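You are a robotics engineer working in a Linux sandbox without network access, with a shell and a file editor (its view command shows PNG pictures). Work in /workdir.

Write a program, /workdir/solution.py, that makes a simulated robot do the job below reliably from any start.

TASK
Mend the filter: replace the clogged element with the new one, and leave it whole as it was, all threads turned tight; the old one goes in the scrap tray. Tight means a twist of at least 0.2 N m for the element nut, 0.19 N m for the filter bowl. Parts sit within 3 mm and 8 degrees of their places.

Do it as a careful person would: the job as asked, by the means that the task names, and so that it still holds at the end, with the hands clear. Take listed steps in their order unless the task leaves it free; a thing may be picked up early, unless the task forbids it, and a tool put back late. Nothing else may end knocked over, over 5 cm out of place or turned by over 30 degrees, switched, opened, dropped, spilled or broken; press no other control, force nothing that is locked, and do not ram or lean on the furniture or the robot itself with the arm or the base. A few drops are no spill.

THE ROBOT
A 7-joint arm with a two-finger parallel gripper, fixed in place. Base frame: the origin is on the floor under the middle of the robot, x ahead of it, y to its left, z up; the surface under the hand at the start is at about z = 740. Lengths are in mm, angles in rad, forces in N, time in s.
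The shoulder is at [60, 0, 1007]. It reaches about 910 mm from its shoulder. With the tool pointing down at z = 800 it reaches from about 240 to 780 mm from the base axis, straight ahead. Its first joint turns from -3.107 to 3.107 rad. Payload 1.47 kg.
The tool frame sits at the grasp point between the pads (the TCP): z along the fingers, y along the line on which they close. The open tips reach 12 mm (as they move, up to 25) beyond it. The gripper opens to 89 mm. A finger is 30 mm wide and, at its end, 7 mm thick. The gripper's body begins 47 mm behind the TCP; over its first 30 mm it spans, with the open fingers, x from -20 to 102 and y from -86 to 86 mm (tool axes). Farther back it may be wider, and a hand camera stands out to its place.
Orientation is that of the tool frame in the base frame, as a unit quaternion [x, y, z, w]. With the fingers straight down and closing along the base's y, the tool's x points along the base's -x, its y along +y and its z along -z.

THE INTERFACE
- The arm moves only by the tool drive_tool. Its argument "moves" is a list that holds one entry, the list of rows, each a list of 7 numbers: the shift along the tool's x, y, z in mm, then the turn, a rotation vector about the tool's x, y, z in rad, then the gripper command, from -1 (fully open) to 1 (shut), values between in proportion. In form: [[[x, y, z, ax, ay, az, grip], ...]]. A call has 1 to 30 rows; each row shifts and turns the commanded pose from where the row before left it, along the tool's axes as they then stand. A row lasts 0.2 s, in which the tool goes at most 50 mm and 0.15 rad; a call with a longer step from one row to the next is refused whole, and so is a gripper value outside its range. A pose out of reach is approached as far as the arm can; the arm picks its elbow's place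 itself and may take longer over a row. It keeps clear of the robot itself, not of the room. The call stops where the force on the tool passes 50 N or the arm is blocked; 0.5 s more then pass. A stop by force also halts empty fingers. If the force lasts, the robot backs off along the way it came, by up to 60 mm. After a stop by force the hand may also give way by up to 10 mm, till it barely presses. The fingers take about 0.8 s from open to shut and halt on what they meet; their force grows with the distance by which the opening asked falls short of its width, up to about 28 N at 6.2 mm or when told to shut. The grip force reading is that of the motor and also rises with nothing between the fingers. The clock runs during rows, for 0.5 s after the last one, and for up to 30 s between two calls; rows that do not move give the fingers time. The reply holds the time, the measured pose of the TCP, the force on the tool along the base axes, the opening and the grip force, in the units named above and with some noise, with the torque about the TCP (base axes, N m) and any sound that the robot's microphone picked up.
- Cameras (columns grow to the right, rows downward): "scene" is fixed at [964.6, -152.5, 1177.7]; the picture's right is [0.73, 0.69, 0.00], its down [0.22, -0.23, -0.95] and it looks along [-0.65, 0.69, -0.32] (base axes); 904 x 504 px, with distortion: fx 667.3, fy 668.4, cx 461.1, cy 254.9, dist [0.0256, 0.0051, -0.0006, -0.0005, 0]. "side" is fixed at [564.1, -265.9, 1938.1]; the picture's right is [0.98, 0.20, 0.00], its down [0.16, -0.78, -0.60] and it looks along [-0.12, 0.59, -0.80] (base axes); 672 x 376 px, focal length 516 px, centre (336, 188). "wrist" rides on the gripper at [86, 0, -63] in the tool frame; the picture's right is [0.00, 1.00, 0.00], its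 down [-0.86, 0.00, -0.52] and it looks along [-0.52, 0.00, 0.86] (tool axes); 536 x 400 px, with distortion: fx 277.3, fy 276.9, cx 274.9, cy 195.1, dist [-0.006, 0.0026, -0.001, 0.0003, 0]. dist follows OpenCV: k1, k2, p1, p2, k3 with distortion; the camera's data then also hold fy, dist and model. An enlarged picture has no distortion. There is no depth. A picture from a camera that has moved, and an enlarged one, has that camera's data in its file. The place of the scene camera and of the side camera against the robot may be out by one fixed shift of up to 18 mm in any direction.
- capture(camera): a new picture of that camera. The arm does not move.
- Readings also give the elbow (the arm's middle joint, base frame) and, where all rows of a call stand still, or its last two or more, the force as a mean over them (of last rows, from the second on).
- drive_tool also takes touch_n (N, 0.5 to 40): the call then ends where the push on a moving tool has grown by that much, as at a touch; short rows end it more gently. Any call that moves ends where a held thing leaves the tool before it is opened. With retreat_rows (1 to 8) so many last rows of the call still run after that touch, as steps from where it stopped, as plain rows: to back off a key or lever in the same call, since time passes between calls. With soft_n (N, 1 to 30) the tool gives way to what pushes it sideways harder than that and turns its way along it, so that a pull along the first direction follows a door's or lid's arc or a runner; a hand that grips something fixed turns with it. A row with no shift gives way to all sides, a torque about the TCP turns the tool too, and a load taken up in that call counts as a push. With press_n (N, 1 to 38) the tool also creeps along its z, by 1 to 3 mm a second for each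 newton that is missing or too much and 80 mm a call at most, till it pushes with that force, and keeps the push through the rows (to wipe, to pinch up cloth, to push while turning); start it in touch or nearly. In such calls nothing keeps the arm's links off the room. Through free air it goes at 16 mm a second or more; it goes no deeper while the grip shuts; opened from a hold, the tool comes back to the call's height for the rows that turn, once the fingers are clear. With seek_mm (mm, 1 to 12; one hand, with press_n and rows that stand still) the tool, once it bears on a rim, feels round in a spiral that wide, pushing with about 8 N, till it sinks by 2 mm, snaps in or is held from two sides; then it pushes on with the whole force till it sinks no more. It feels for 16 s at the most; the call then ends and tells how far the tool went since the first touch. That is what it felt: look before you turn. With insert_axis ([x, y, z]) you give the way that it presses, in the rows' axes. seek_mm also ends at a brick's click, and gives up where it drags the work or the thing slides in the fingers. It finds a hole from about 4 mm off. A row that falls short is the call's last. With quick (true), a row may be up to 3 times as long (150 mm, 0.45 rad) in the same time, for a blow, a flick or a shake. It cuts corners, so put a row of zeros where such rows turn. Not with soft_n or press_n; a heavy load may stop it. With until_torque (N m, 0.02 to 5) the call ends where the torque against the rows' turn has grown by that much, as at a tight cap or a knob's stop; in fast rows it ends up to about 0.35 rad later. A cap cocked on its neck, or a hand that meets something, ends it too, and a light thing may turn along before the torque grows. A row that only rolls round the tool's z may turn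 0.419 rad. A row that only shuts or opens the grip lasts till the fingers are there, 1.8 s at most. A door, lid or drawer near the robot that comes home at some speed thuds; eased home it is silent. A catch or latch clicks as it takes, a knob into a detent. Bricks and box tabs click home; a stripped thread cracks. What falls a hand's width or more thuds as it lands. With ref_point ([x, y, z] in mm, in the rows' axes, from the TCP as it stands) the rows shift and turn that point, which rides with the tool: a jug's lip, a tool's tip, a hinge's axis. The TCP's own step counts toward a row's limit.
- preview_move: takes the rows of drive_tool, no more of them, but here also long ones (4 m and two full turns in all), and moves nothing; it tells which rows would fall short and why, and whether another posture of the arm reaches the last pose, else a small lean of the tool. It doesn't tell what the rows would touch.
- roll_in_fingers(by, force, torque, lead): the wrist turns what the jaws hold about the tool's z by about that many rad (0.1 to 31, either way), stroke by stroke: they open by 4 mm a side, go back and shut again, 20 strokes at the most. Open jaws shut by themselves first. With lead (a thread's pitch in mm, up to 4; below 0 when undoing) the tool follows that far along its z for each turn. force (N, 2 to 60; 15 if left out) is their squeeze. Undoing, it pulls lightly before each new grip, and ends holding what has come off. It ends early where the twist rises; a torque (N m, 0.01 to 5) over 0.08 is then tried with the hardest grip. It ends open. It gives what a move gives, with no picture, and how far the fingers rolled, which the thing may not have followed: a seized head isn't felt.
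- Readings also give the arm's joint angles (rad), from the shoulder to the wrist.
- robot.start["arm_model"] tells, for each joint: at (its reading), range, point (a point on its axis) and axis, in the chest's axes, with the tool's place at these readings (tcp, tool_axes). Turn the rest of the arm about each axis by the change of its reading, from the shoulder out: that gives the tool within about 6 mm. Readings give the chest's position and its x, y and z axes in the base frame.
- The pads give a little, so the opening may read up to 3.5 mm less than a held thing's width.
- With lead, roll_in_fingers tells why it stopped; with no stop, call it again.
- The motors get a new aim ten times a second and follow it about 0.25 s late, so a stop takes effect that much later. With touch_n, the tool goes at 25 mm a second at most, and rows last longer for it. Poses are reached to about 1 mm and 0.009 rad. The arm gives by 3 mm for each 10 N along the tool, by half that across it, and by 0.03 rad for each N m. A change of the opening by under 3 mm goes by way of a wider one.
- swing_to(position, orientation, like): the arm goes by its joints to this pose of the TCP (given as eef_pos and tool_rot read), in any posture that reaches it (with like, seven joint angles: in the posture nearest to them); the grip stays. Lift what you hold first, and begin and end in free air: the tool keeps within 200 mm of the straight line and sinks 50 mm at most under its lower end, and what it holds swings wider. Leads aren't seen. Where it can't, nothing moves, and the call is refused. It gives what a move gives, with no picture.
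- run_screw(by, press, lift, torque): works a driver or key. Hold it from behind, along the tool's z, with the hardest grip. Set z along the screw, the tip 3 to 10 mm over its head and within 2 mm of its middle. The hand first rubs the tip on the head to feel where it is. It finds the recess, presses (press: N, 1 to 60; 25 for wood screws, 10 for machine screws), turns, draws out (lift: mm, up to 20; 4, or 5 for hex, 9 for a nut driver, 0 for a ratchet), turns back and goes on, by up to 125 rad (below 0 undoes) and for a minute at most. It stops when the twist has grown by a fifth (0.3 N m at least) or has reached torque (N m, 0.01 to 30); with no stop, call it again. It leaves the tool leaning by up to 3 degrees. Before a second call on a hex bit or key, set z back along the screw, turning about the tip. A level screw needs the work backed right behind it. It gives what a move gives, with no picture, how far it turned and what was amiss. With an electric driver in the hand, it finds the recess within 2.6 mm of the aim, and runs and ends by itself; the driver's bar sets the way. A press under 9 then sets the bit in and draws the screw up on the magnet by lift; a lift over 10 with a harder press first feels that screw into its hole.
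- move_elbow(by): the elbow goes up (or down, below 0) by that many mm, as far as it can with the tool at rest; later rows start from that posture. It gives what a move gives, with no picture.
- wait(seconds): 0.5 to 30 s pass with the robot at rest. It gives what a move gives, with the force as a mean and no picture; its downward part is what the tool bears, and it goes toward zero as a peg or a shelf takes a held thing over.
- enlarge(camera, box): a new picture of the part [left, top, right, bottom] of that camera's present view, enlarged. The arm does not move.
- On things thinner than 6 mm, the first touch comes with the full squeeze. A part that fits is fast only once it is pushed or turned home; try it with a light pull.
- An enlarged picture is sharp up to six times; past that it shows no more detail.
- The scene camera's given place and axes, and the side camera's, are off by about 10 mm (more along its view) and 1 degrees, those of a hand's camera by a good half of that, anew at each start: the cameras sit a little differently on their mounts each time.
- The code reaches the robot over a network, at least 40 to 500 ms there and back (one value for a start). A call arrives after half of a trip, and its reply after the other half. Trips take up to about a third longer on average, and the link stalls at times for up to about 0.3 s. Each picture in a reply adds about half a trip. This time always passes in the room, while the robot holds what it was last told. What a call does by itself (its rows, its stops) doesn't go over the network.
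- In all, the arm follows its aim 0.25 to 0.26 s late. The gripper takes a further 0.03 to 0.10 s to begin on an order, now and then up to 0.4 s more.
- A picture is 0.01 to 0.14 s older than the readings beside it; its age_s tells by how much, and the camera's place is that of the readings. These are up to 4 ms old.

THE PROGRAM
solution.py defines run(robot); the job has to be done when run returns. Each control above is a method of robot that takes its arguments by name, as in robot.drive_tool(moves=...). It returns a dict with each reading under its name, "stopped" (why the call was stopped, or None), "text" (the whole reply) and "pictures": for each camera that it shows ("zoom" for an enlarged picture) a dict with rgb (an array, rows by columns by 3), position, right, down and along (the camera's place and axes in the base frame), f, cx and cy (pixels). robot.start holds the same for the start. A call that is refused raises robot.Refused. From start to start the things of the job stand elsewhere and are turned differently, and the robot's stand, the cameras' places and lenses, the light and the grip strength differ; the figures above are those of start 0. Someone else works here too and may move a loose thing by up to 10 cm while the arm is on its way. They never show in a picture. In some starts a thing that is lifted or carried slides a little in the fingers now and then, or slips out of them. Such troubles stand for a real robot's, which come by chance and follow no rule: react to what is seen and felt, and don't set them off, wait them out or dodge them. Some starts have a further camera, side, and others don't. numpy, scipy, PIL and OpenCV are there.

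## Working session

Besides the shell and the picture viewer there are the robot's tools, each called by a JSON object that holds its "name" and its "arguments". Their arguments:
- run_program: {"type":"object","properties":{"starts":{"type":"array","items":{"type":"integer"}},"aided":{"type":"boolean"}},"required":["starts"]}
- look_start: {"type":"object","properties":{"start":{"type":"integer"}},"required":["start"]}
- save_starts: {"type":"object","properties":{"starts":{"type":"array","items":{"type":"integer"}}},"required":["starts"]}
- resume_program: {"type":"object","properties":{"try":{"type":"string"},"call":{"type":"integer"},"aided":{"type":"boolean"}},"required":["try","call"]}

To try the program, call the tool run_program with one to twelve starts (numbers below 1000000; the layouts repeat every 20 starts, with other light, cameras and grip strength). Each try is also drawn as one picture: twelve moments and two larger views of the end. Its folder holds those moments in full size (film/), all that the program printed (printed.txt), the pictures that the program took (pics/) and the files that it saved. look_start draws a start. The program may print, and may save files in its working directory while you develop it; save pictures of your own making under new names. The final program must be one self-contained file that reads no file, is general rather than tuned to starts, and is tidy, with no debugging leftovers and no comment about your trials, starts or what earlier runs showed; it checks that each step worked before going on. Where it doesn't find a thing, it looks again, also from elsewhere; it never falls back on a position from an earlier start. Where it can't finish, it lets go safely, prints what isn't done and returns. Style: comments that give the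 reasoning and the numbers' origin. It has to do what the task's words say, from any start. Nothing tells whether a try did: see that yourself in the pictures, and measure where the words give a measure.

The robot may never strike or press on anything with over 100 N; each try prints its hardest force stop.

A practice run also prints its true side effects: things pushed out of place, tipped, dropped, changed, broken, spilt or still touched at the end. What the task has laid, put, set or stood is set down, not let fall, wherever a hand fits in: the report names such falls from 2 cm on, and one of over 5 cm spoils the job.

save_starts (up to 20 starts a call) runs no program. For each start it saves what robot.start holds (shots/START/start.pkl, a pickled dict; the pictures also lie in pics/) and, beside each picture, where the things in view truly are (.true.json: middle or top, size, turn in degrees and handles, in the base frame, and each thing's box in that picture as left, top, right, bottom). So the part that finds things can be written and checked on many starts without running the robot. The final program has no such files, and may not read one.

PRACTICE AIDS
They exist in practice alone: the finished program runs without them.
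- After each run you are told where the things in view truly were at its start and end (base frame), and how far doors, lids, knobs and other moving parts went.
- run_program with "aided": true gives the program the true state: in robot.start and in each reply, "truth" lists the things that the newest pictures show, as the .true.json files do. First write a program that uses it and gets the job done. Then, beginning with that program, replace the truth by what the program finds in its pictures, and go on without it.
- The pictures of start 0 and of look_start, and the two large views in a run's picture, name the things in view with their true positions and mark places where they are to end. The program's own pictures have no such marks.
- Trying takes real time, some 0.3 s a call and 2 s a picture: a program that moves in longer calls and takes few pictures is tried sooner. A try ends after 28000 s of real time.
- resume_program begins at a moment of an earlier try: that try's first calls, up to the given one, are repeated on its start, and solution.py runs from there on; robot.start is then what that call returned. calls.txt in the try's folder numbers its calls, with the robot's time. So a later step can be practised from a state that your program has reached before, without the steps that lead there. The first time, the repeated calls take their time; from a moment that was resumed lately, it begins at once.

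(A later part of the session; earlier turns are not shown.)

```bash
cd /workdir; g(){ n=$(grep -n DROPPED runs/019_start$1/log.txt | tail -1 | cut -d: -f1); tail -n +$n runs/019_start$1/log.txt | cut -c1-190 | head -$2; }; echo == 30; g 30 45; echo == 33; g 33 45; echo == 37; g 37 50
```

```text
== 30
 863.6  DROPPED {'name': 'element nut', 'centre': [543.0, 551.0, 767.0], 'size': [27.0, 26.0, 15.0], 'yaw': -121.0, 'tilt': 90, 'foot_top_z': [750.0, 784.0]}
 863.6  attempt(get, element nut)
 863.6    take_off(element nut)
 863.6      find(filter)
 873.4        agreement 0.77 #33
 873.4      find -> filter pose [491.38 519.26 739.9    0.01] err [0.38 0.26] true z 787.0 tilt 0
 880.4        settle([491.38 519.26 882.1 ], 2.40) -> True p [491.7 519.5 882.5] aimz 882.1 M 0.0 turn 2.40 tilt [0. 0.] op 13.9 F [0.0, -0.3, 0.7]
 885.2        slide(858.10) -> False p [491.8 519.2 859. ] aimz 858.1 M 0.03 turn 2.40 tilt [-1.99 -0.14] op 13.9 F [-0.3, -0.4, 0.4]
 887.4        slide(882.10) -> False p [491.  519.4 884. ] aimz 882.1 M 0.0 turn 2.40 tilt [0. 0.] op 13.9 F [0.8, -0.2, -0.4]
 887.4    take_off -> False 
 887.4    pick_up(element nut)
 887.4      find(element nut)
 890.6        agreement 0.16 #34
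 892.9        matches(view, element nut) -> [[element nut/L,[662.8  322.   739.9    2.62]],[element nut,[672.4 317.2 739.9   0. ]],[element nut,[605.2 482.8 739.9   0. ]],[element nut,[607.6
 898.5        matches(view, element nut) -> [[element nut/L,[778.   254.8  739.9    1.57]],[element nut/L,[794.8  317.2  739.9    1.05]],[element nut,[782.8 250.  739.9   0. ]],[element nut,
 902.9        matches(view, element nut) -> [[element nut/L,[655.6  319.6  739.9    1.57]],[element nut,[658.  317.2 739.9   0. ]]] 
 906.5        matches(view, element nut) -> [] 
 906.5        matches(view, element nut) -> [[element nut/L,[634.   358.   739.9    0.79]],[element nut,[646.  418.  739.9   0. ]],[element nut/L,[521.2  638.8  739.9    0.26]],[element nut,
 918.9        matches(view, element nut) -> [[element nut,[775.6 362.8 739.9   0. ]],[element nut,[761.2 293.2 739.9   0. ]],[element nut/L,[768.4  362.8  739.9    1.83]],[element nut/L,[756
 923.6        matches(view, element nut) -> [] 
 926.4        matches(view, element nut) -> [] 
 926.4        matches(view, element nut) -> [[element nut/L,[259.6  703.6  739.9    0.26]],[element nut,[262.  710.8 739.9   0. ]],[element nut/L,[329.2  778.   739.9    2.36]],[element nut/
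 946.7        matches(view, element nut) -> [[element nut,[343.6 770.8 739.9   0. ]]] 
 951.3        matches(view, element nut) -> [] 
 962.1        matches(view, element nut) -> [[element nut,[322.  511.6 739.9   0. ]],[element nut/L,[326.8  511.6  739.9    1.05]],[element nut/L,[348.4  574.   739.9    2.36]],[element nut,
 972.9        matches(view, element nut) -> [[element nut,[190.  564.4 739.9   0. ]],[element nut/L,[192.4  497.2  739.9    1.31]],[element nut/L,[197.2  562.   739.9    2.88]],[element nut,
 983.4        matches(view, element nut) -> [[element nut/L,[218.8  559.6  739.9    1.31]],[element nut,[218.8 626.8 739.9   0. ]],[element nut/L,[223.6  626.8  739.9    2.88]],[element nut,
 998.2        matches(view, element nut) -> [[element nut/L,[492.4  418.   739.9    2.09]],[element nut,[497.2 418.  739.9   0. ]],[element nut/L,[744.4  458.8  739.9    1.57]],[element nut/
1005.4        matches(view, element nut) -> [[element nut/L,[660.4  326.8  739.9    2.88]],[element nut/L,[624.4 384.4 739.9   0. ]],[element nut,[626.8 451.6 739.9   0. ]],[element nut/L,[6
1012.0        matches(view, element nut) -> [] 
1015.7        matches(view, element nut) -> [[element nut/L,[677.2  269.2  739.9    0.79]],[element nut,[682.  266.8 739.9   0. ]],[element nut/L,[689.2  334.   739.9    1.31]],[element nut/
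1023.3        matches(view, element nut) -> [[element nut/L,[238.   571.6  739.9    2.09]],[element nut,[283.6 521.2 739.9   0. ]],[element nut,[242.8 578.8 739.9   0. ]],[element nut/L,[278
1031.6        matches(view, element nut) -> [[element nut/L,[430.   600.4  739.9    1.83]],[element nut/L,[614.8  511.6  739.9    0.52]],[element nut,[434.8 605.2 739.9   0. ]],[element nut,
1037.8        matches(view, element nut) -> [[element nut,[694.  317.2 739.9   0. ]],[element nut/L,[677.2  322.   739.9    2.09]],[element nut,[396.4 605.2 739.9   0. ]],[element nut/L,[389
1046.2        matches(view, element nut) -> [[element nut/L,[-62.   653.2  739.9    2.88]],[element nut/L,[ 58.   595.6  739.9    2.36]],[element nut,[ 14.8 578.8 739.9   0. ]],[element nut/
1055.3        !! drive_tool stopped in row 7: the force on the tool passed its limit at 50 N (the readings are from after the stop); the commanded pose is now the measured one ['stops so far
1057.3        !! drive_tool None ['stops so far: 1, the hardest at 50 N']
1057.3      find raised Failed('the arm was stopped on its way')
1057.3    pick_up raised Failed('the arm was stopped on its way')
1057.3  attempt raised Failed('the arm was stopped on its way')
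1057.3  withdraw()
1059.1    !! drive_tool None ['stops so far: 1, the hardest at 50 N']
== 33
1058.1  DROPPED {'name': 'element nut', 'centre': [465.0, 287.0, 781.0], 'size': [27.0, 26.0, 15.0], 'yaw': -120.0, 'tilt': 180, 'foot_top_z': [774.0, 789.0]}
1058.1  attempt(get, element nut)
1058.1    take_off(element nut)
1058.1      find(filter)
1065.1        agreement 0.71 #44
1065.1      find -> filter pose [425.14 288.98 739.8    2.2 ] err [ 0.14 -1.02] true z 787.0 tilt 0
1070.3        settle([425.14 288.98 882.  ], 2.40) -> True p [424.4 289.2 882.4] aimz 882.0 M 0.01 turn 2.40 tilt [2.13 3.93] op 13.7 F [0.0, 0.8, 0.1]
1074.7        slide(858.00) -> False p [425.6 289.4 859.3] aimz 858.0 M -0.02 turn 2.40 tilt [0.15 4.  ] op 13.7 F [-0.1, -0.4, -0.2]
1076.5        slide(882.00) -> False p [425.1 289.4 883.1] aimz 882.0 M 0.01 turn 2.40 tilt [2.15 3.92] op 13.7 F [0.4, -0.3, 0.4]
1076.5    take_off -> False 
1076.5    pick_up(element nut)
1076.5      find(element nut)
1079.1        agreement 0.03 #45
1080.5        matches(view, element nut) -> [[element nut/L,[607.6  254.8  739.8    1.57]],[element nut/L,[614.8  312.4  739.8    1.31]],[element nut,[617.2 252.4 739.8   0. ]],[element nut,
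1086.2        matches(view, element nut) -> [[element nut/L,[725.2  192.4  739.8    1.05]],[element nut/L,[742.   250.   739.8    1.31]],[element nut,[730.  190.  739.8   0. ]],[element nut,
1086.2        matches(view, element nut) -> [[element nut/L,[442.   365.2  739.8    0.52]],[element nut,[422.8 382.  739.8   0. ]],[element nut/L,[266.8  427.6  739.8    2.09]],[element nut/
1119.3        matches(view, element nut) -> [[element nut/L,[571.6  403.6  739.8    2.09]],[element nut,[578.8 406.  739.8   0. ]],[element nut/L,[619.6  434.8  739.8    1.83]],[element nut,
1126.2        matches(view, element nut) -> [[element nut/L,[701.2  370.   739.8    1.57]],[element nut/L,[703.6  430.   739.8    1.31]],[element nut,[706.  370.  739.8   0. ]],[element nut,
1126.2        stands_out(view, element nut, element nut/L, [566.47 373.46 739.8    1.29]) -> True 
1126.2      find -> element nut/L pose [566.47 373.46 739.8    1.29] err [101.47  86.46] true z 781.0 tilt 180
1126.2      lay_out(element nut, element nut/L, 0)
1126.2        roomiest([[[566.47 373.46 739.8 ],0.65,26.60],[[567.31 376.34 739.8 ],0.65,26.60],[[565.63 370.58 739.8 ],0.65,26.60],[[566.47 373.46 739.8 ],-2.49,26.60]], element nut, 0) -> 
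1140.8        settle([567.31 376.34 801.4 ], 0.65) -> False p [568.2 375.3 836.9] aimz 836.9 M -0.01 turn 0.65 tilt [0.39 2.8 ] op 48.7 F [-0.29, -0.11, 0.37]
1140.8      lay_out -> False 
1140.8      find(element nut)
1146.0        agreement 0.11 #46
1147.3        matches(view, element nut) -> [[element nut,[701.2 281.2 739.8   0. ]],[element nut/L,[696.4  283.6  739.8    1.83]],[element nut/L,[710.8  446.8  739.8    1.31]],[element nut,
1153.1        matches(view, element nut) -> [[element nut,[816.4 161.2 739.8   0. ]],[element nut/L,[811.6  163.6  739.8    2.62]],[element nut/L,[845.2  115.6  739.8    0.79]]] 
1157.3        matches(view, element nut) -> [] 
1157.3        matches(view, element nut) -> [[element nut/L,[271.6  422.8  739.8    2.09]],[element nut,[427.6 377.2 739.8   0. ]],[element nut/L,[444.4  362.8  739.8    0.26]],[element nut/
1185.7        matches(view, element nut) -> [[element nut,[374.8 559.6 739.8   0. ]],[element nut,[434.8 401.2 739.8   0. ]],[element nut/L,[370.   557.2  739.8    0.52]],[element nut/L,[430
1192.9        matches(view, element nut) -> [[element nut,[535.6 533.2 739.8   0. ]],[element nut/L,[530.8 533.2 739.8   0. ]],[element nut,[482.8 696.4 739.8   0. ]],[element nut/L,[478.   
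1198.2        matches(view, element nut) -> [[element nut,[569.2 504.4 739.8   0. ]],[element nut/L,[564.4  502.   739.8    0.26]],[element nut,[530.8 466.  739.8   0. ]],[element nut/L,[475
1198.2        matches(view, element nut) -> [[element nut/L,[ 38.8  626.8  739.8    2.09]],[element nut/L,[240.4 514.  739.8   0. ]],[element nut/L,[317.2  499.6  739.8    0.79]],[element nu
1227.5        matches(view, element nut) -> [[element nut/L,[185.2  677.2  739.8    1.83]],[element nut,[190.  679.6 739.8   0. ]],[element nut/L,[ 60.4  787.6  739.8    1.05]],[element nut,
1234.3        matches(view, element nut) -> [[element nut/L,[338.8  698.8  739.8    2.09]],[element nut,[346.  701.2 739.8   0. ]],[element nut,[300.4 528.4 739.8   0. ]],[element nut/L,[401
1239.7        !! drive_tool stopped in row 6: the force on the tool passed its limit at 50 N (the readings are from after the stop); the commanded pose is now the measured one ['stops so far
1240.7        !! drive_tool None ['stops so far: 1, the hardest at 50 N']
1240.7      find raised Failed('the arm was stopped on its way')
1240.7    pick_up raised Failed('the arm was stopped on its way')
1240.7  attempt raised Failed('the arm was stopped on its way')
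1240.7  withdraw()
1242.0    !! drive_tool None ['stops so far: 1, the hardest at 50 N']
== 37
 262.6  DROPPED {'name': 'filter bowl', 'centre': [648.0, 188.0, 768.0], 'size': [58.0, 57.0, 90.0], 'yaw': -33.0, 'tilt': 92, 'foot_top_z': [733.0, 803.0]}
 262.6  attempt(get, filter bowl)
 262.6    take_off(filter bowl)
 262.6      find(filter)
 268.6        agreement 0.87 #21
 268.6      find -> filter pose [579.82  36.08 739.8    1.75] err [-1.18 -0.92] true z 787.0 tilt 0
 272.9        settle([579.82  36.08 908.8 ], 2.40) -> True p [580.2  35.6 908.6] aimz 908.8 M -0.01 turn 2.40 tilt [-2.55 -1.23] op 13.5 F [0.3, 0.2, 0.7]
 277.3        slide(884.80) -> False p [580.1  36.6 884.4] aimz 884.8 M -0.01 turn 2.40 tilt [-2.55 -1.23] op 13.5 F [1.0, -1.5, -0.6]
 279.1        slide(908.80) -> False p [580.7  35.7 909.5] aimz 908.8 M 0.01 turn 2.40 tilt [-1.89  0.66] op 13.5 F [0.2, 0.1, -0.4]
 279.1    take_off -> False 
 279.1    pick_up(filter bowl)
 279.1      find(filter bowl)
 281.3        agreement 0.08 #22
 282.7        matches(view, filter bowl) -> [[filter bowl/L,[651.62 186.38 739.8    0.79]],[filter bowl/L,[719.12 -96.88 739.8    2.36]],[filter bowl,[714.38 -87.38 739.8    0.  ]]] 
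 288.6        matches(view, filter bowl) -> [[filter bowl/L,[646.88 191.12 739.8    0.79]],[filter bowl/L,[795.62 -92.12 739.8    2.36]]] 
 288.6        stands_out(view, filter bowl, filter bowl/L, [648.18 188.66 739.8    0.88]) -> True 
 288.6      find -> filter bowl/L pose [648.18 188.66 739.8    0.88] err [0.18 0.66] true z 768.0 tilt 92
 288.6      lay_out(filter bowl, filter bowl/L, 0)
 288.6        roomiest([[[648.18 188.66 739.8 ],0.57,57.00],[[659.61 202.57 739.8 ],0.57,57.00],[[636.75 174.76 739.8 ],0.57,57.00],[[648.18 188.66 739.8 ],-2.57,57.00]], filter bowl, 0) -> 
 303.8        settle([636.75 174.76 831.8 ], 0.57) -> True p [636.8 174.9 832.1] aimz 831.8 M -0.03 turn 0.57 tilt [ 0.84 -1.82] op 79.2 F [-0.8, 0.1, 1.2]
 307.9        slide(780.80) -> True p [637.2 175.  785.8] aimz 785.8 M -0.01 turn 0.57 tilt [-1.82 -0.84] op 79.2 F [-0.26, -0.38, 1.12]
 309.8        shut(57.00) -> True p [636.9 178.1 790.7] aimz 785.8 M -0.05 turn 0.57 tilt [1.94 5.31] op 56.8 F [-1.9, 1.94, 7.12]
 309.8        free_spot(filter bowl, [400,490], [-100,0,60]) -> [ 475.  -225.   739.8] 
 309.8        set_down([ 475.  -225.   739.8], 0.00)
 321.6          slide(790.80) -> True p [ 476.1 -224.6  791.7] aimz 791.7 M -0.02 turn 0.00 tilt [ 0. -0.] op 55.2 F [0.11, 0.06, 0.61]
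 321.6        set_down -> False 
 321.6        free_spot(filter bowl, [400,490], [-100,0,60]) -> [450.  -90.  739.8] 
 321.6        set_down([450.  -90.  739.8], 0.00)
 331.6          slide(790.80) -> True p [449.9 -90.6 791.7] aimz 791.7 M 0.03 turn 0.00 tilt [ 1.76 -2.21] op 55.2 F [0.34, 0.12, -0.12]
 331.6        set_down -> False 
 331.6        free_spot(filter bowl, [400,490], [-100,0,60]) -> [435.  145.  739.8] 
 331.6        set_down([435.  145.  739.8], 0.00)
 342.1          slide(790.80) -> True p [435.1 144.3 791.7] aimz 791.7 M 0.02 turn 0.00 tilt [-1.6  -2.33] op 55.2 F [0.11, -0.11, 0.26]
 342.1        set_down -> False 
 342.1        free_spot(filter bowl, [400,490], [-100,0,60]) -> [390.  235.  739.8] 
 342.1        set_down([390.  235.  739.8], 0.00)
 351.9          slide(790.80) -> True p [390.  234.5 791.6] aimz 791.6 M -0.01 turn 0.00 tilt [ 1.82 -5.72] op 55.2 F [0.07, -0.07, 0.48]
 351.9        set_down -> False 
 351.9        free_spot(filter bowl, [400,490], [-100,0,60]) -> [385.  330.  739.8] 
 351.9        set_down([385.  330.  739.8], 0.00)
 361.7          slide(790.80) -> True p [385.3 329.3 791.4] aimz 791.4 M 0.02 turn 0.00 tilt [-2.93 -3.38] op 55.2 F [-0.2, -0.29, 0.09]
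 361.7        set_down -> False 
 361.7      lay_out raised Failed('no free place to lay a part out')
 361.7    pick_up raised Failed('no free place to lay a part out')
 361.7  attempt raised Failed('no free place to lay a part out')
 361.7  withdraw()
 361.7    free_spot(filter bowl/L) -> [390.   25.  739.8] 
 361.7    roomiest([[[390.   25.  739.8],-2.40,57.00],[[390.   25.  739.8],-2.20,57.00],[[390.   25.  739.8],-2.00,57.00],[[390.   25.  739.8],-1.80,57.00]], filter bowl/L, 0) -> [[390.   25
 361.7    set_down([390.   25.  739.8], 2.20)
 375.3      slide(790.80) -> True p [388.8  24.7 792. ] aimz 792.0 M -0.01 turn 2.20 tilt [ 0.12 -4.47] op 53.5 F [-0.16, -0.03, 0.13]
```

```bash
cd /workdir; g(){ n=$(grep -n DROPPED runs/019_start$1/log.txt | sed -n $3p | cut -d: -f1); tail -n +$n runs/019_start$1/log.txt | grep -v "roomiest\|free_spot" | cut -c1-170 | head -$2; }; echo == 34; g 34 32 1 | tail -22; echo == 39; g 39 28 1 | tail -18; echo == 35; g 35 200 1 | grep -A9 "tip_up(" | head -70
```

```text
== 34
 456.3        settle([412.56 399.71 863.7 ], 2.40) -> True p [412.6 399.6 863.7] aimz 863.7 M 0.01 turn 2.40 tilt [-2.   -0.11] op 14.5 F [0.1, 0.5, -0.1]
 460.1        slide(842.90) -> False p [412.5 399.9 842.8] aimz 842.9 M -0.04 turn 2.40 tilt [-2.   -0.11] op 14.5 F [-0.8, 0.8, -0.4]
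 461.9        slide(863.70) -> False p [412.7 399.1 863.7] aimz 863.7 M -0.02 turn 2.40 tilt [0. 0.] op 14.5 F [-0.2, 0.0, -0.3]
 461.9    take_off -> False 
 461.9    pick_up(clogged element)
 461.9      find(clogged element)
 464.7        agreement 0.05 #22
 465.9        matches(view, clogged element) -> [[clogged element,[288.75 392.25 739.7    0.  ]],[clogged element/L,[286.25 394.75 739.7    2.36]],[clogged element/L,[467
 471.2        matches(view, clogged element) -> [[clogged element,[288.75 392.25 739.7    0.  ]],[clogged element/L,[291.25 394.75 739.7    0.  ]],[clogged element/L,[465
 471.2        agreement 0.67 #23
 471.2        stands_out(view, clogged element, clogged element/L, [286.78 393.03 739.7    0.18]) -> True 
 480.0        matches(view, clogged element) -> [[clogged element/L,[470.25 604.25 739.7    0.79]]] 
 480.0        stands_out(view, clogged element, clogged element/L, [468.91 604.9  739.7    0.82]) -> False 
 480.0        matches(view, clogged element) -> [[clogged element,[283.75 382.25 739.7    0.  ]],[clogged element/L,[281.25 384.75 739.7    2.09]],[clogged element/L,[298
 495.4        matches(view, clogged element) -> [[clogged element,[288.75 392.25 739.7    0.  ]],[clogged element/L,[288.75 394.75 739.7    0.26]],[clogged element/L,[465
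 495.4        agreement 0.64 #24
 495.4        stands_out(view, clogged element, clogged element/L, [286.84 392.91 739.7    0.28]) -> True 
 502.8        matches(view, clogged element) -> [[clogged element/L,[470.25 604.25 739.7    0.79]]] 
 502.8        stands_out(view, clogged element, clogged element/L, [468.86 605.15 739.7    0.82]) -> False 
 502.8        matches(view, clogged element) -> [[clogged element,[298.75 382.25 739.7    0.  ]],[clogged element/L,[298.75 387.25 739.7    1.83]],[clogged element,[359.2
 518.3        matches(view, clogged element) -> [[clogged element,[288.75 392.25 739.7    0.  ]],[clogged element/L,[288.75 394.75 739.7    0.  ]],[clogged element/L,[465
 518.3        agreement 0.67 #25
== 39
 518.5        settle([602.65 -73.43 863.7 ], 2.40) -> True p [602.7 -73.5 863.7] aimz 863.7 M 0.02 turn 2.40 tilt [3.5  2.78] op 14.0 F [-0.1, -0.1, 0.0]
 522.3        slide(842.90) -> False p [603.8 -73.4 842.6] aimz 842.9 M 0.01 turn 2.40 tilt [3.5  2.78] op 14.0 F [-0.4, 1.0, -0.9]
 524.2        slide(863.70) -> False p [602.4 -73.6 863.5] aimz 863.7 M 0.03 turn 2.40 tilt [3.5  2.78] op 14.0 F [-0.7, 0.9, 0.0]
 524.2    take_off -> False 
 524.2    pick_up(clogged element)
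 524.2      find(clogged element)
 527.3        agreement 0.00 #28
 528.6        matches(view, clogged element) -> [[clogged element/L,[695.25 -54.75 739.7    0.52]],[clogged element,[687.75 -57.75 739.7    0.  ]]] 
 528.6        agreement 0.19 #29
 528.6        stands_out(view, clogged element, clogged element/L, [694.58 -55.17 739.7    0.62]) -> True 
 528.6      find -> clogged element/L pose [694.58 -55.17 739.7    0.62] err [ 0.58 -1.17] true z 755.0 tilt 90
 528.6      lay_out(clogged element, clogged element/L, 0)
 544.4        settle([700.75 -50.74 804.7 ], 0.71) -> True p [700.6 -50.8 804.9] aimz 804.7 M 0.02 turn 0.71 tilt [-3.8  -1.24] op 52.0 F [-0.2, -0.3, -0.9]
 546.2        slide(780.70) -> False p [701.1 -51.3 779.6] aimz 780.7 M 0.02 turn 0.71 tilt [-3.8  -1.24] op 52.0 F [0.3, 0.5, -0.1]
 548.0        shut(30.00) -> True p [701.3 -51.  780.1] aimz 780.7 M -0.01 turn 0.71 tilt [-2.52  1.28] op 28.8 F [-0.12, 0.18, 0.5]
 548.0        set_down([ 430.  -315.   739.7], 0.00)
 558.5          slide(790.70) -> False p [ 430.3 -316.   789.2] aimz 790.7 M 0.0 turn 0.00 tilt [-1.88  0.69] op 28.8 F [-0.9, 0.6, 0.0]
 561.8          slide(772.70) -> True p [ 430.4 -315.2  780. ] aimz 780.0 M -0.01 turn 0.00 tilt [-1.88  0.69] op 28.8 F [-0.32, -0.18, 0.25]
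== 35
 796.1      tip_up(element nut, element nut/L)
 810.6        settle([ 482.34 -249.42  849.9 ], 0, -0.55) -> True p [ 482.  -249.4  850.3] aimz 849.9 M -0.01 turn 0.00 tilt [-448.35  265.75] op 47.6 F [0.6, 0.3, 0.0]
 814.8        slide(771.40) -> False p [ 483.8 -249.5  771.9] aimz 771.4 M -0.03 turn 0.00 tilt [-446.72  265.38] op 47.6 F [0.0, 0.6, 0.0]
 816.4        shut(26) -> True p [ 483.7 -249.6  771.2] aimz 771.4 M -0.01 turn 0.00 tilt [-446.35  265.77] op 26.2 F [0.04, -0.04, 0.11]
 820.7        slide(849.90) -> False p [ 482.1 -249.6  849. ] aimz 849.9 M -0.03 turn 0.00 tilt [-446.35  265.77] op 26.2 F [0.8, 0.0, -0.2]
 828.5        slide(776.90) -> False p [ 481.4 -249.2  777.5] aimz 776.9 M 0.03 turn 0.00 tilt [ 689.6  -402.64] op 26.2 F [-0.3, 0.1, -0.8]
 832.4        slide(758.90) -> True p [ 482.3 -249.2  767.2] aimz 767.2 M -0.03 turn 0.00 tilt [ 689.6  -402.64] op 26.2 F [0.04, -0.16, -0.06]
 840.5        slide(899.90) -> False p [ 479.3 -248.4  900.3] aimz 899.9 M -0.01 turn 0.00 tilt [ 689.6  -402.64] op 42.4 F [-0.4, 0.1, 0.3]
 842.9      find(element nut)
 848.9        agreement 0.20 #36
--
 850.8      tip_up(element nut, element nut/L)
 867.9        settle([ 513.01 -260.94  849.9 ], 0, -0.55) -> True p [ 513.2 -261.6  849.7] aimz 849.9 M -0.02 turn 0.00 tilt [-452.99  259.77] op 48.2 F [-0.3, 1.4, -0.4]
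 872.1        slide(771.40) -> False p [ 513.  -260.5  770.1] aimz 771.4 M -0.02 turn 0.00 tilt [-452.99  259.77] op 48.2 F [0.2, 0.0, 1.3]
 873.7        shut(26.60) -> True p [ 513.1 -260.6  770.4] aimz 771.4 M 0.0 turn 0.00 tilt [-452.99  259.77] op 26.8 F [-0.24, 0.07, 0.3]
 877.4          SLIP at [511.2, -261.1, 835.3]
 877.4          !! drive_tool stopped in row 15: the held thing left the tool; the commanded pose is now the measured one []
 878.6          SLIPPED [ 511.2 -261.1  835.1]
 878.6          AFTER SLIP {'filter head': ([436.0, 40.0, 787.0], 0), 'new element': ([505.0, -136.0, 759.0], 0), 'element nut': ([460.0, -237.0, 753.0], 90), 'filter bow
 878.6        slide raised Slipped()
 878.6      tip_up raised Slipped()
```

```bash
cd /workdir; ls; wc -l src/*; cat src/a_head.py src/b_shapes.py src/c_vision.py
```

```text
dev
pics
runs
shots
solution.py
src
src_015
src_017
start0
   22 src/a_head.py
   74 src/b_shapes.py
  149 src/c_vision.py
  184 src/d_arm.py
  596 src/e_job.py
 1025 total
"""Mend the filter: bowl off, nut off, old element to the scrap tray, new element on, nut and bowl tight.

Things are found by their outlines against the teal table. The filter itself serves to calibrate the
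hand camera, every approach is guarded by touch, and every step is checked by the finger opening, the
height of contact or the twist at the wrist. Units are mm, rad, N and N m.
"""
from dataclasses import dataclass, replace

import cv2
import numpy as np
from scipy.ndimage import distance_transform_edt, map_coordinates
from scipy.optimize import least_squares
from scipy.spatial.transform import Rotation


class Failed(Exception):
    """A step cannot be done."""


class Slipped(Exception):
    """The held part has left the fingers."""


# ---------------------------------------------------------------- the things of the job

def rings(*radius_height):
    """Corner points of a round body, from (radius, height) pairs."""
    angle = np.linspace(0, 2 * np.pi, 48, endpoint=False)
    return np.vstack([np.c_[r * np.cos(angle), r * np.sin(angle), np.full(48, z)] for r, z in radius_height])


def grid(*axes):
    """All combinations of the given coordinates, one to a row."""
    return np.stack(np.meshgrid(*axes, indexing='ij'), axis=-1).reshape(-1, len(axes)).astype(float)


def placed(points, pose):
    """A thing's points in the base frame; a pose is (x, y, z, yaw) of the middle of its foot."""
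    c, s = np.cos(pose[3]), np.sin(pose[3])
    return points @ np.array([[c, s, 0], [-s, c, 0], [0, 0, 1]]) + pose[:3]


@dataclass(eq=False)
class Thing:
    name: str
    body: np.ndarray            # corners of its convex shape
    rim: np.ndarray             # corners of the piece that shows crisp edges; glossy flanks mirror the table
    pose: np.ndarray = None     # where it was last seen on the table, None while it is elsewhere
    fallen: bool = False

    @property
    def height(self):
        return self.body[:, 2].max()

    @property
    def radius(self):
        return np.hypot(*self.body[:, :2].T).max()

    def covers(self, points):
        """Which of these points lie within its footprint."""
        own = placed(points - self.pose[:3], np.r_[0, 0, 0, -self.pose[3]])
        return (np.abs(own[..., :2]) <= self.body[:, :2].max(axis=0)).all(axis=-1)


@dataclass(eq=False)
class Part(Thing):
    width: float = 0            # where the fingers hold it
    hold: float = 0             # TCP above its foot when held
    seat: float = 0             # its foot above the table when it is home on the filter
    pitch: float = 0            # of its thread, if it has one
    entry: float = 0            # its foot above the table where that thread begins
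    twist: float = 0            # what the task calls tight

    def on_its_side(self):
        """The part as it lies after a fall, its middle over the origin and its top toward x.

        It may have rolled up against the filter's plate, so the fingertips stay just above those 13 mm.
        """
        x, y, z = self.body.T
        body = np.c_[z - self.height / 2, y, x + self.radius]
        return Part(self.name, body, body, fallen=True, width=2 * self.radius, hold=TIP + 16)


# Sizes were measured on the parts, by touch and from the hand camera's pictures.
PLATE = grid((-84.8, 84.8), (-51.85, 51.85), (0, 13.2))
TRAY = grid((-75, 75), (-55, 55), (0, 30))
BOWL = rings((28.5, 0), (27.3, 71), (17.5, 90))
CAP = rings((27.3, 68.5), (27.3, 71))
NUT = rings((13.3, 0), (13.3, 15))
NUT_FACE = rings((12.9, 15))
ELEMENT = rings((15, 0), (15, 38))
ELEMENT_RIM = rings((14.75, 0), (14.9, 37.4))
STUD_TIP = 94       # above the table
TRAY_FLOOR = 4
TIP = 25            # how far the fingertips reach past the TCP at openings under 45 mm


# ---------------------------------------------------------------- pictures

class View:
    """One picture, free of distortion. mount is the camera's error: a shift (mm) and a turn (mrad)."""

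    def __init__(self, picture, mount=(0,) * 6):
        self.f = picture['f']
        self.centre = np.array([picture['cx'], picture['cy']]) - 0.5    # pixel i spans i to i + 1
        self.origin = np.array(picture['position'], float)
        self.axes = np.column_stack([picture['right'], picture['down'], picture['along']])
        self.mount = np.array(mount, float)
        rgb = picture['rgb']
        if 'dist' in picture:
            lens, ideal = (np.array([[self.f, 0, self.centre[0]], [0, fy, self.centre[1]], [0, 0, 1]])
                           for fy in (picture.get('fy', self.f), self.f))
            rgb = cv2.undistort(rgb, lens, np.array(picture['dist'], float), None, ideal)
        red, green, _ = cv2.split(cv2.GaussianBlur(rgb.astype(np.float32), (0, 0), 0.8))
        # The table is greener and brighter than any part, so this always rises outward across an outline.
        self.contrast = 2.5 * green - 1.5 * red
        # Green over red ignores shade: about 0.3 on the table, 0 on grey, -0.4 on brown, -1 on the tray.
        self.hue = np.log((green + 6) / (red + 6))
        teal = self.hue >= min(0.18, np.percentile(self.hue, 90))
        self.table = (self.hue > np.median(self.hue[teal]) - 0.13) & (green > 0.4 * np.median(green[teal]))
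        self.red = cv2.blur((self.hue < -0.6).astype(np.float32), (9, 9)) > 0.15    # grown to its blurred rim

    def local(self, points):
        turn = cv2.Rodrigues(self.mount[3:] / 1000)[0]
        return ((points - self.origin) @ self.axes - self.mount[:3]) @ turn

    def project(self, points):
        q = self.local(points)
        return self.centre + self.f * q[..., :2] / np.maximum(q[..., 2:], 1)

    def scale(self, point):
        """Pixels to a millimetre at that point."""
        return self.f / max(self.local(point)[2], 1)

    def lookup(self, mask, pixels):
        """The mask's values at these pixels, False outside the picture."""
        u, v = np.moveaxis(np.rint(pixels).astype(int), -1, 0)
        rows, columns = mask.shape
        return mask[v.clip(0, rows - 1), u.clip(0, columns - 1)] & (u >= 0) & (u < columns) & (v >= 0) & (v < rows)

    def silhouette(self, shape, pose):
        mask = np.zeros(self.table.shape, np.uint8)
        return cv2.fillConvexPoly(mask, cv2.convexHull(self.project(placed(shape, pose)).astype(np.int32)), 1) > 0

    def outline(self, shape, pose, count):
        """Evenly spread points of the shape that form its outline here, and the outward normals in the picture."""
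        pixels = self.project(placed(shape, pose))
        order = cv2.convexHull(pixels.astype(np.float32), returnPoints=False)[:, 0]
        order = np.append(order, order[0])
        sides = np.diff(pixels[order], axis=0)
        run = np.r_[0, np.cumsum(np.hypot(*sides.T))]
        at = (np.arange(count) + 0.5) / count * run[-1]
        points = np.column_stack([np.interp(at, run, shape[order, k]) for k in range(3)])
        sides = sides[np.searchsorted(run, at) - 1]
        return points, sides[:, ::-1] * [1, -1] / np.hypot(*sides.T)[:, None]

    def edges(self, shape, pose, reach):
        """Outline points with the edge pixel found within reach (mm) of each, its normal, and their share of all."""
        points, normals = self.outline(shape, pose, 96)
        raised = points[:, 2] > 1       # the foot is blurred by its own shadow
        points, normals = points[raised], normals[raised]
        pixels = self.project(placed(points, pose))
        reach = np.ceil(reach * self.scale(placed(shape, pose).mean(axis=0))) + 1
        steps = np.arange(-reach, reach + 0.1, 0.5)
        lines = pixels[:, None] + steps[:, None] * normals[:, None]
        along = normals[:, None, ::-1] * [-1, 1]
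        profile = np.mean([map_coordinates(self.contrast, (lines + k * along).T[::-1], order=1, cval=np.nan).T
                           for k in (-1.5, 0, 1.5)], axis=0)
        rise = np.nan_to_num(profile[:, 2:] - profile[:, :-2])
        peak = rise.argmax(axis=1).clip(1, rise.shape[1] - 2)
        a, b, c = (rise[np.arange(len(peak)), peak + k] for k in (-1, 0, 1))
        shift = steps[peak + 1] + 0.25 * np.clip((a - c) / np.minimum(a - 2 * b + c, -1e-6), -1, 1)
        clear = b > 4                   # grey levels to a pixel; grain stays below that
        return points[clear], (pixels + shift[:, None] * normals)[clear], normals[clear], 1 / max(len(peak), 1)

    def misfit(self, edges, pose):
        """How far (mm) the outline at this pose lies outside each of the edges."""
        points, pixels, normals, _ = edges
        world = placed(points, pose)
        return np.sum((self.project(world) - pixels) * normals, axis=1) * self.local(world)[:, 2] / self.f

    def agreement(self, shape, pose, tolerance=0.4):
        """How well edges within the tolerance (mm) pin the outline in its least held direction; a full circle gives 1."""
        edges = _, _, normals, share = self.edges(shape, pose, 3 * tolerance)
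        normals = normals[np.abs(self.misfit(edges, pose)) < tolerance]
        return 2 * share * np.linalg.eigvalsh(normals.T @ normals)[0]


def search(view, shape, yaws, coloured, spots, z):
    """Rough poses, best first, with the thing's colour just inside its outline and table just outside.

    spots are the middles of 48 mm tiles; within a tile the outline is only shifted, not drawn anew.
    """
    step = np.clip(np.ptp(shape[:, 1]) / 12, 2.4, 6)
    offsets = grid(*[np.arange(-24 + step / 2, 24, step)] * 2, (0,))
    covered = ~view.table
    matches = []
    for spot in spots:
        middle = np.r_[spot, z + shape[:, 2].mean()]
        pixels = view.project(middle + offsets)
        if not view.lookup(covered, pixels).any():
            continue
        shifts = pixels - view.project(middle)
        margin = max(step * view.scale(middle), 2)
        best = (0, None)
        for yaw in yaws:
            pose = np.r_[spot, z, yaw]
            points, normals = view.outline(shape, pose, 40)
            pixels = view.project(placed(points, pose)) + shifts[:, None]
            # The narrow margin centres the match, the wide one forgives the grid's coarseness.
            score = np.mean([view.lookup(coloured, pixels - k * margin * normals)
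                             & view.lookup(view.table, pixels + k * margin * normals) for k in (0.6, 1.6)], axis=(0, 2))
            if score.max() > best[0]:
                best = (score.max(), pose + np.r_[offsets[score.argmax()], 0])
        if best[0] > 0.4:       # things partly hidden by another still reach this
            matches.append(best)
    return sorted(matches, key=lambda match: -match[0])


def fit(sights, values, reaches, prior):
    """Adjust values until outlines lie on the pictures' edges, looking less far (mm) in each round.

    sights(values) lists (view, shape, pose). prior is the spread expected of each value; it only
    matters for what the pictures leave open.
    """
    first = values = np.array(values, float)
    for reach in reaches:
        found = [view.edges(shape, pose, reach) for view, shape, pose in sights(values)]
        width = max(reach / 6, 0.12)    # edges further off than this count less and less

        def residuals(trial):
            misfits = [view.misfit(edges, pose) for (view, _, pose), edges in zip(sights(trial), found)]
            return np.concatenate(misfits + [0.1 * (trial - first) / prior])

        values = least_squares(residuals, values, loss='cauchy', f_scale=width, x_scale=prior).x
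    return values


def fit_pose(view, shape, pose, reaches=(8, 4, 2, 1)):
    """Refine place and yaw of a thing whose height is known."""
    def posed(values):
        return pose + np.insert(values, 2, 0)

    return posed(fit(lambda values: [(view, shape, posed(values))], np.zeros(3), reaches, np.array([10, 10, 0.1])))
```

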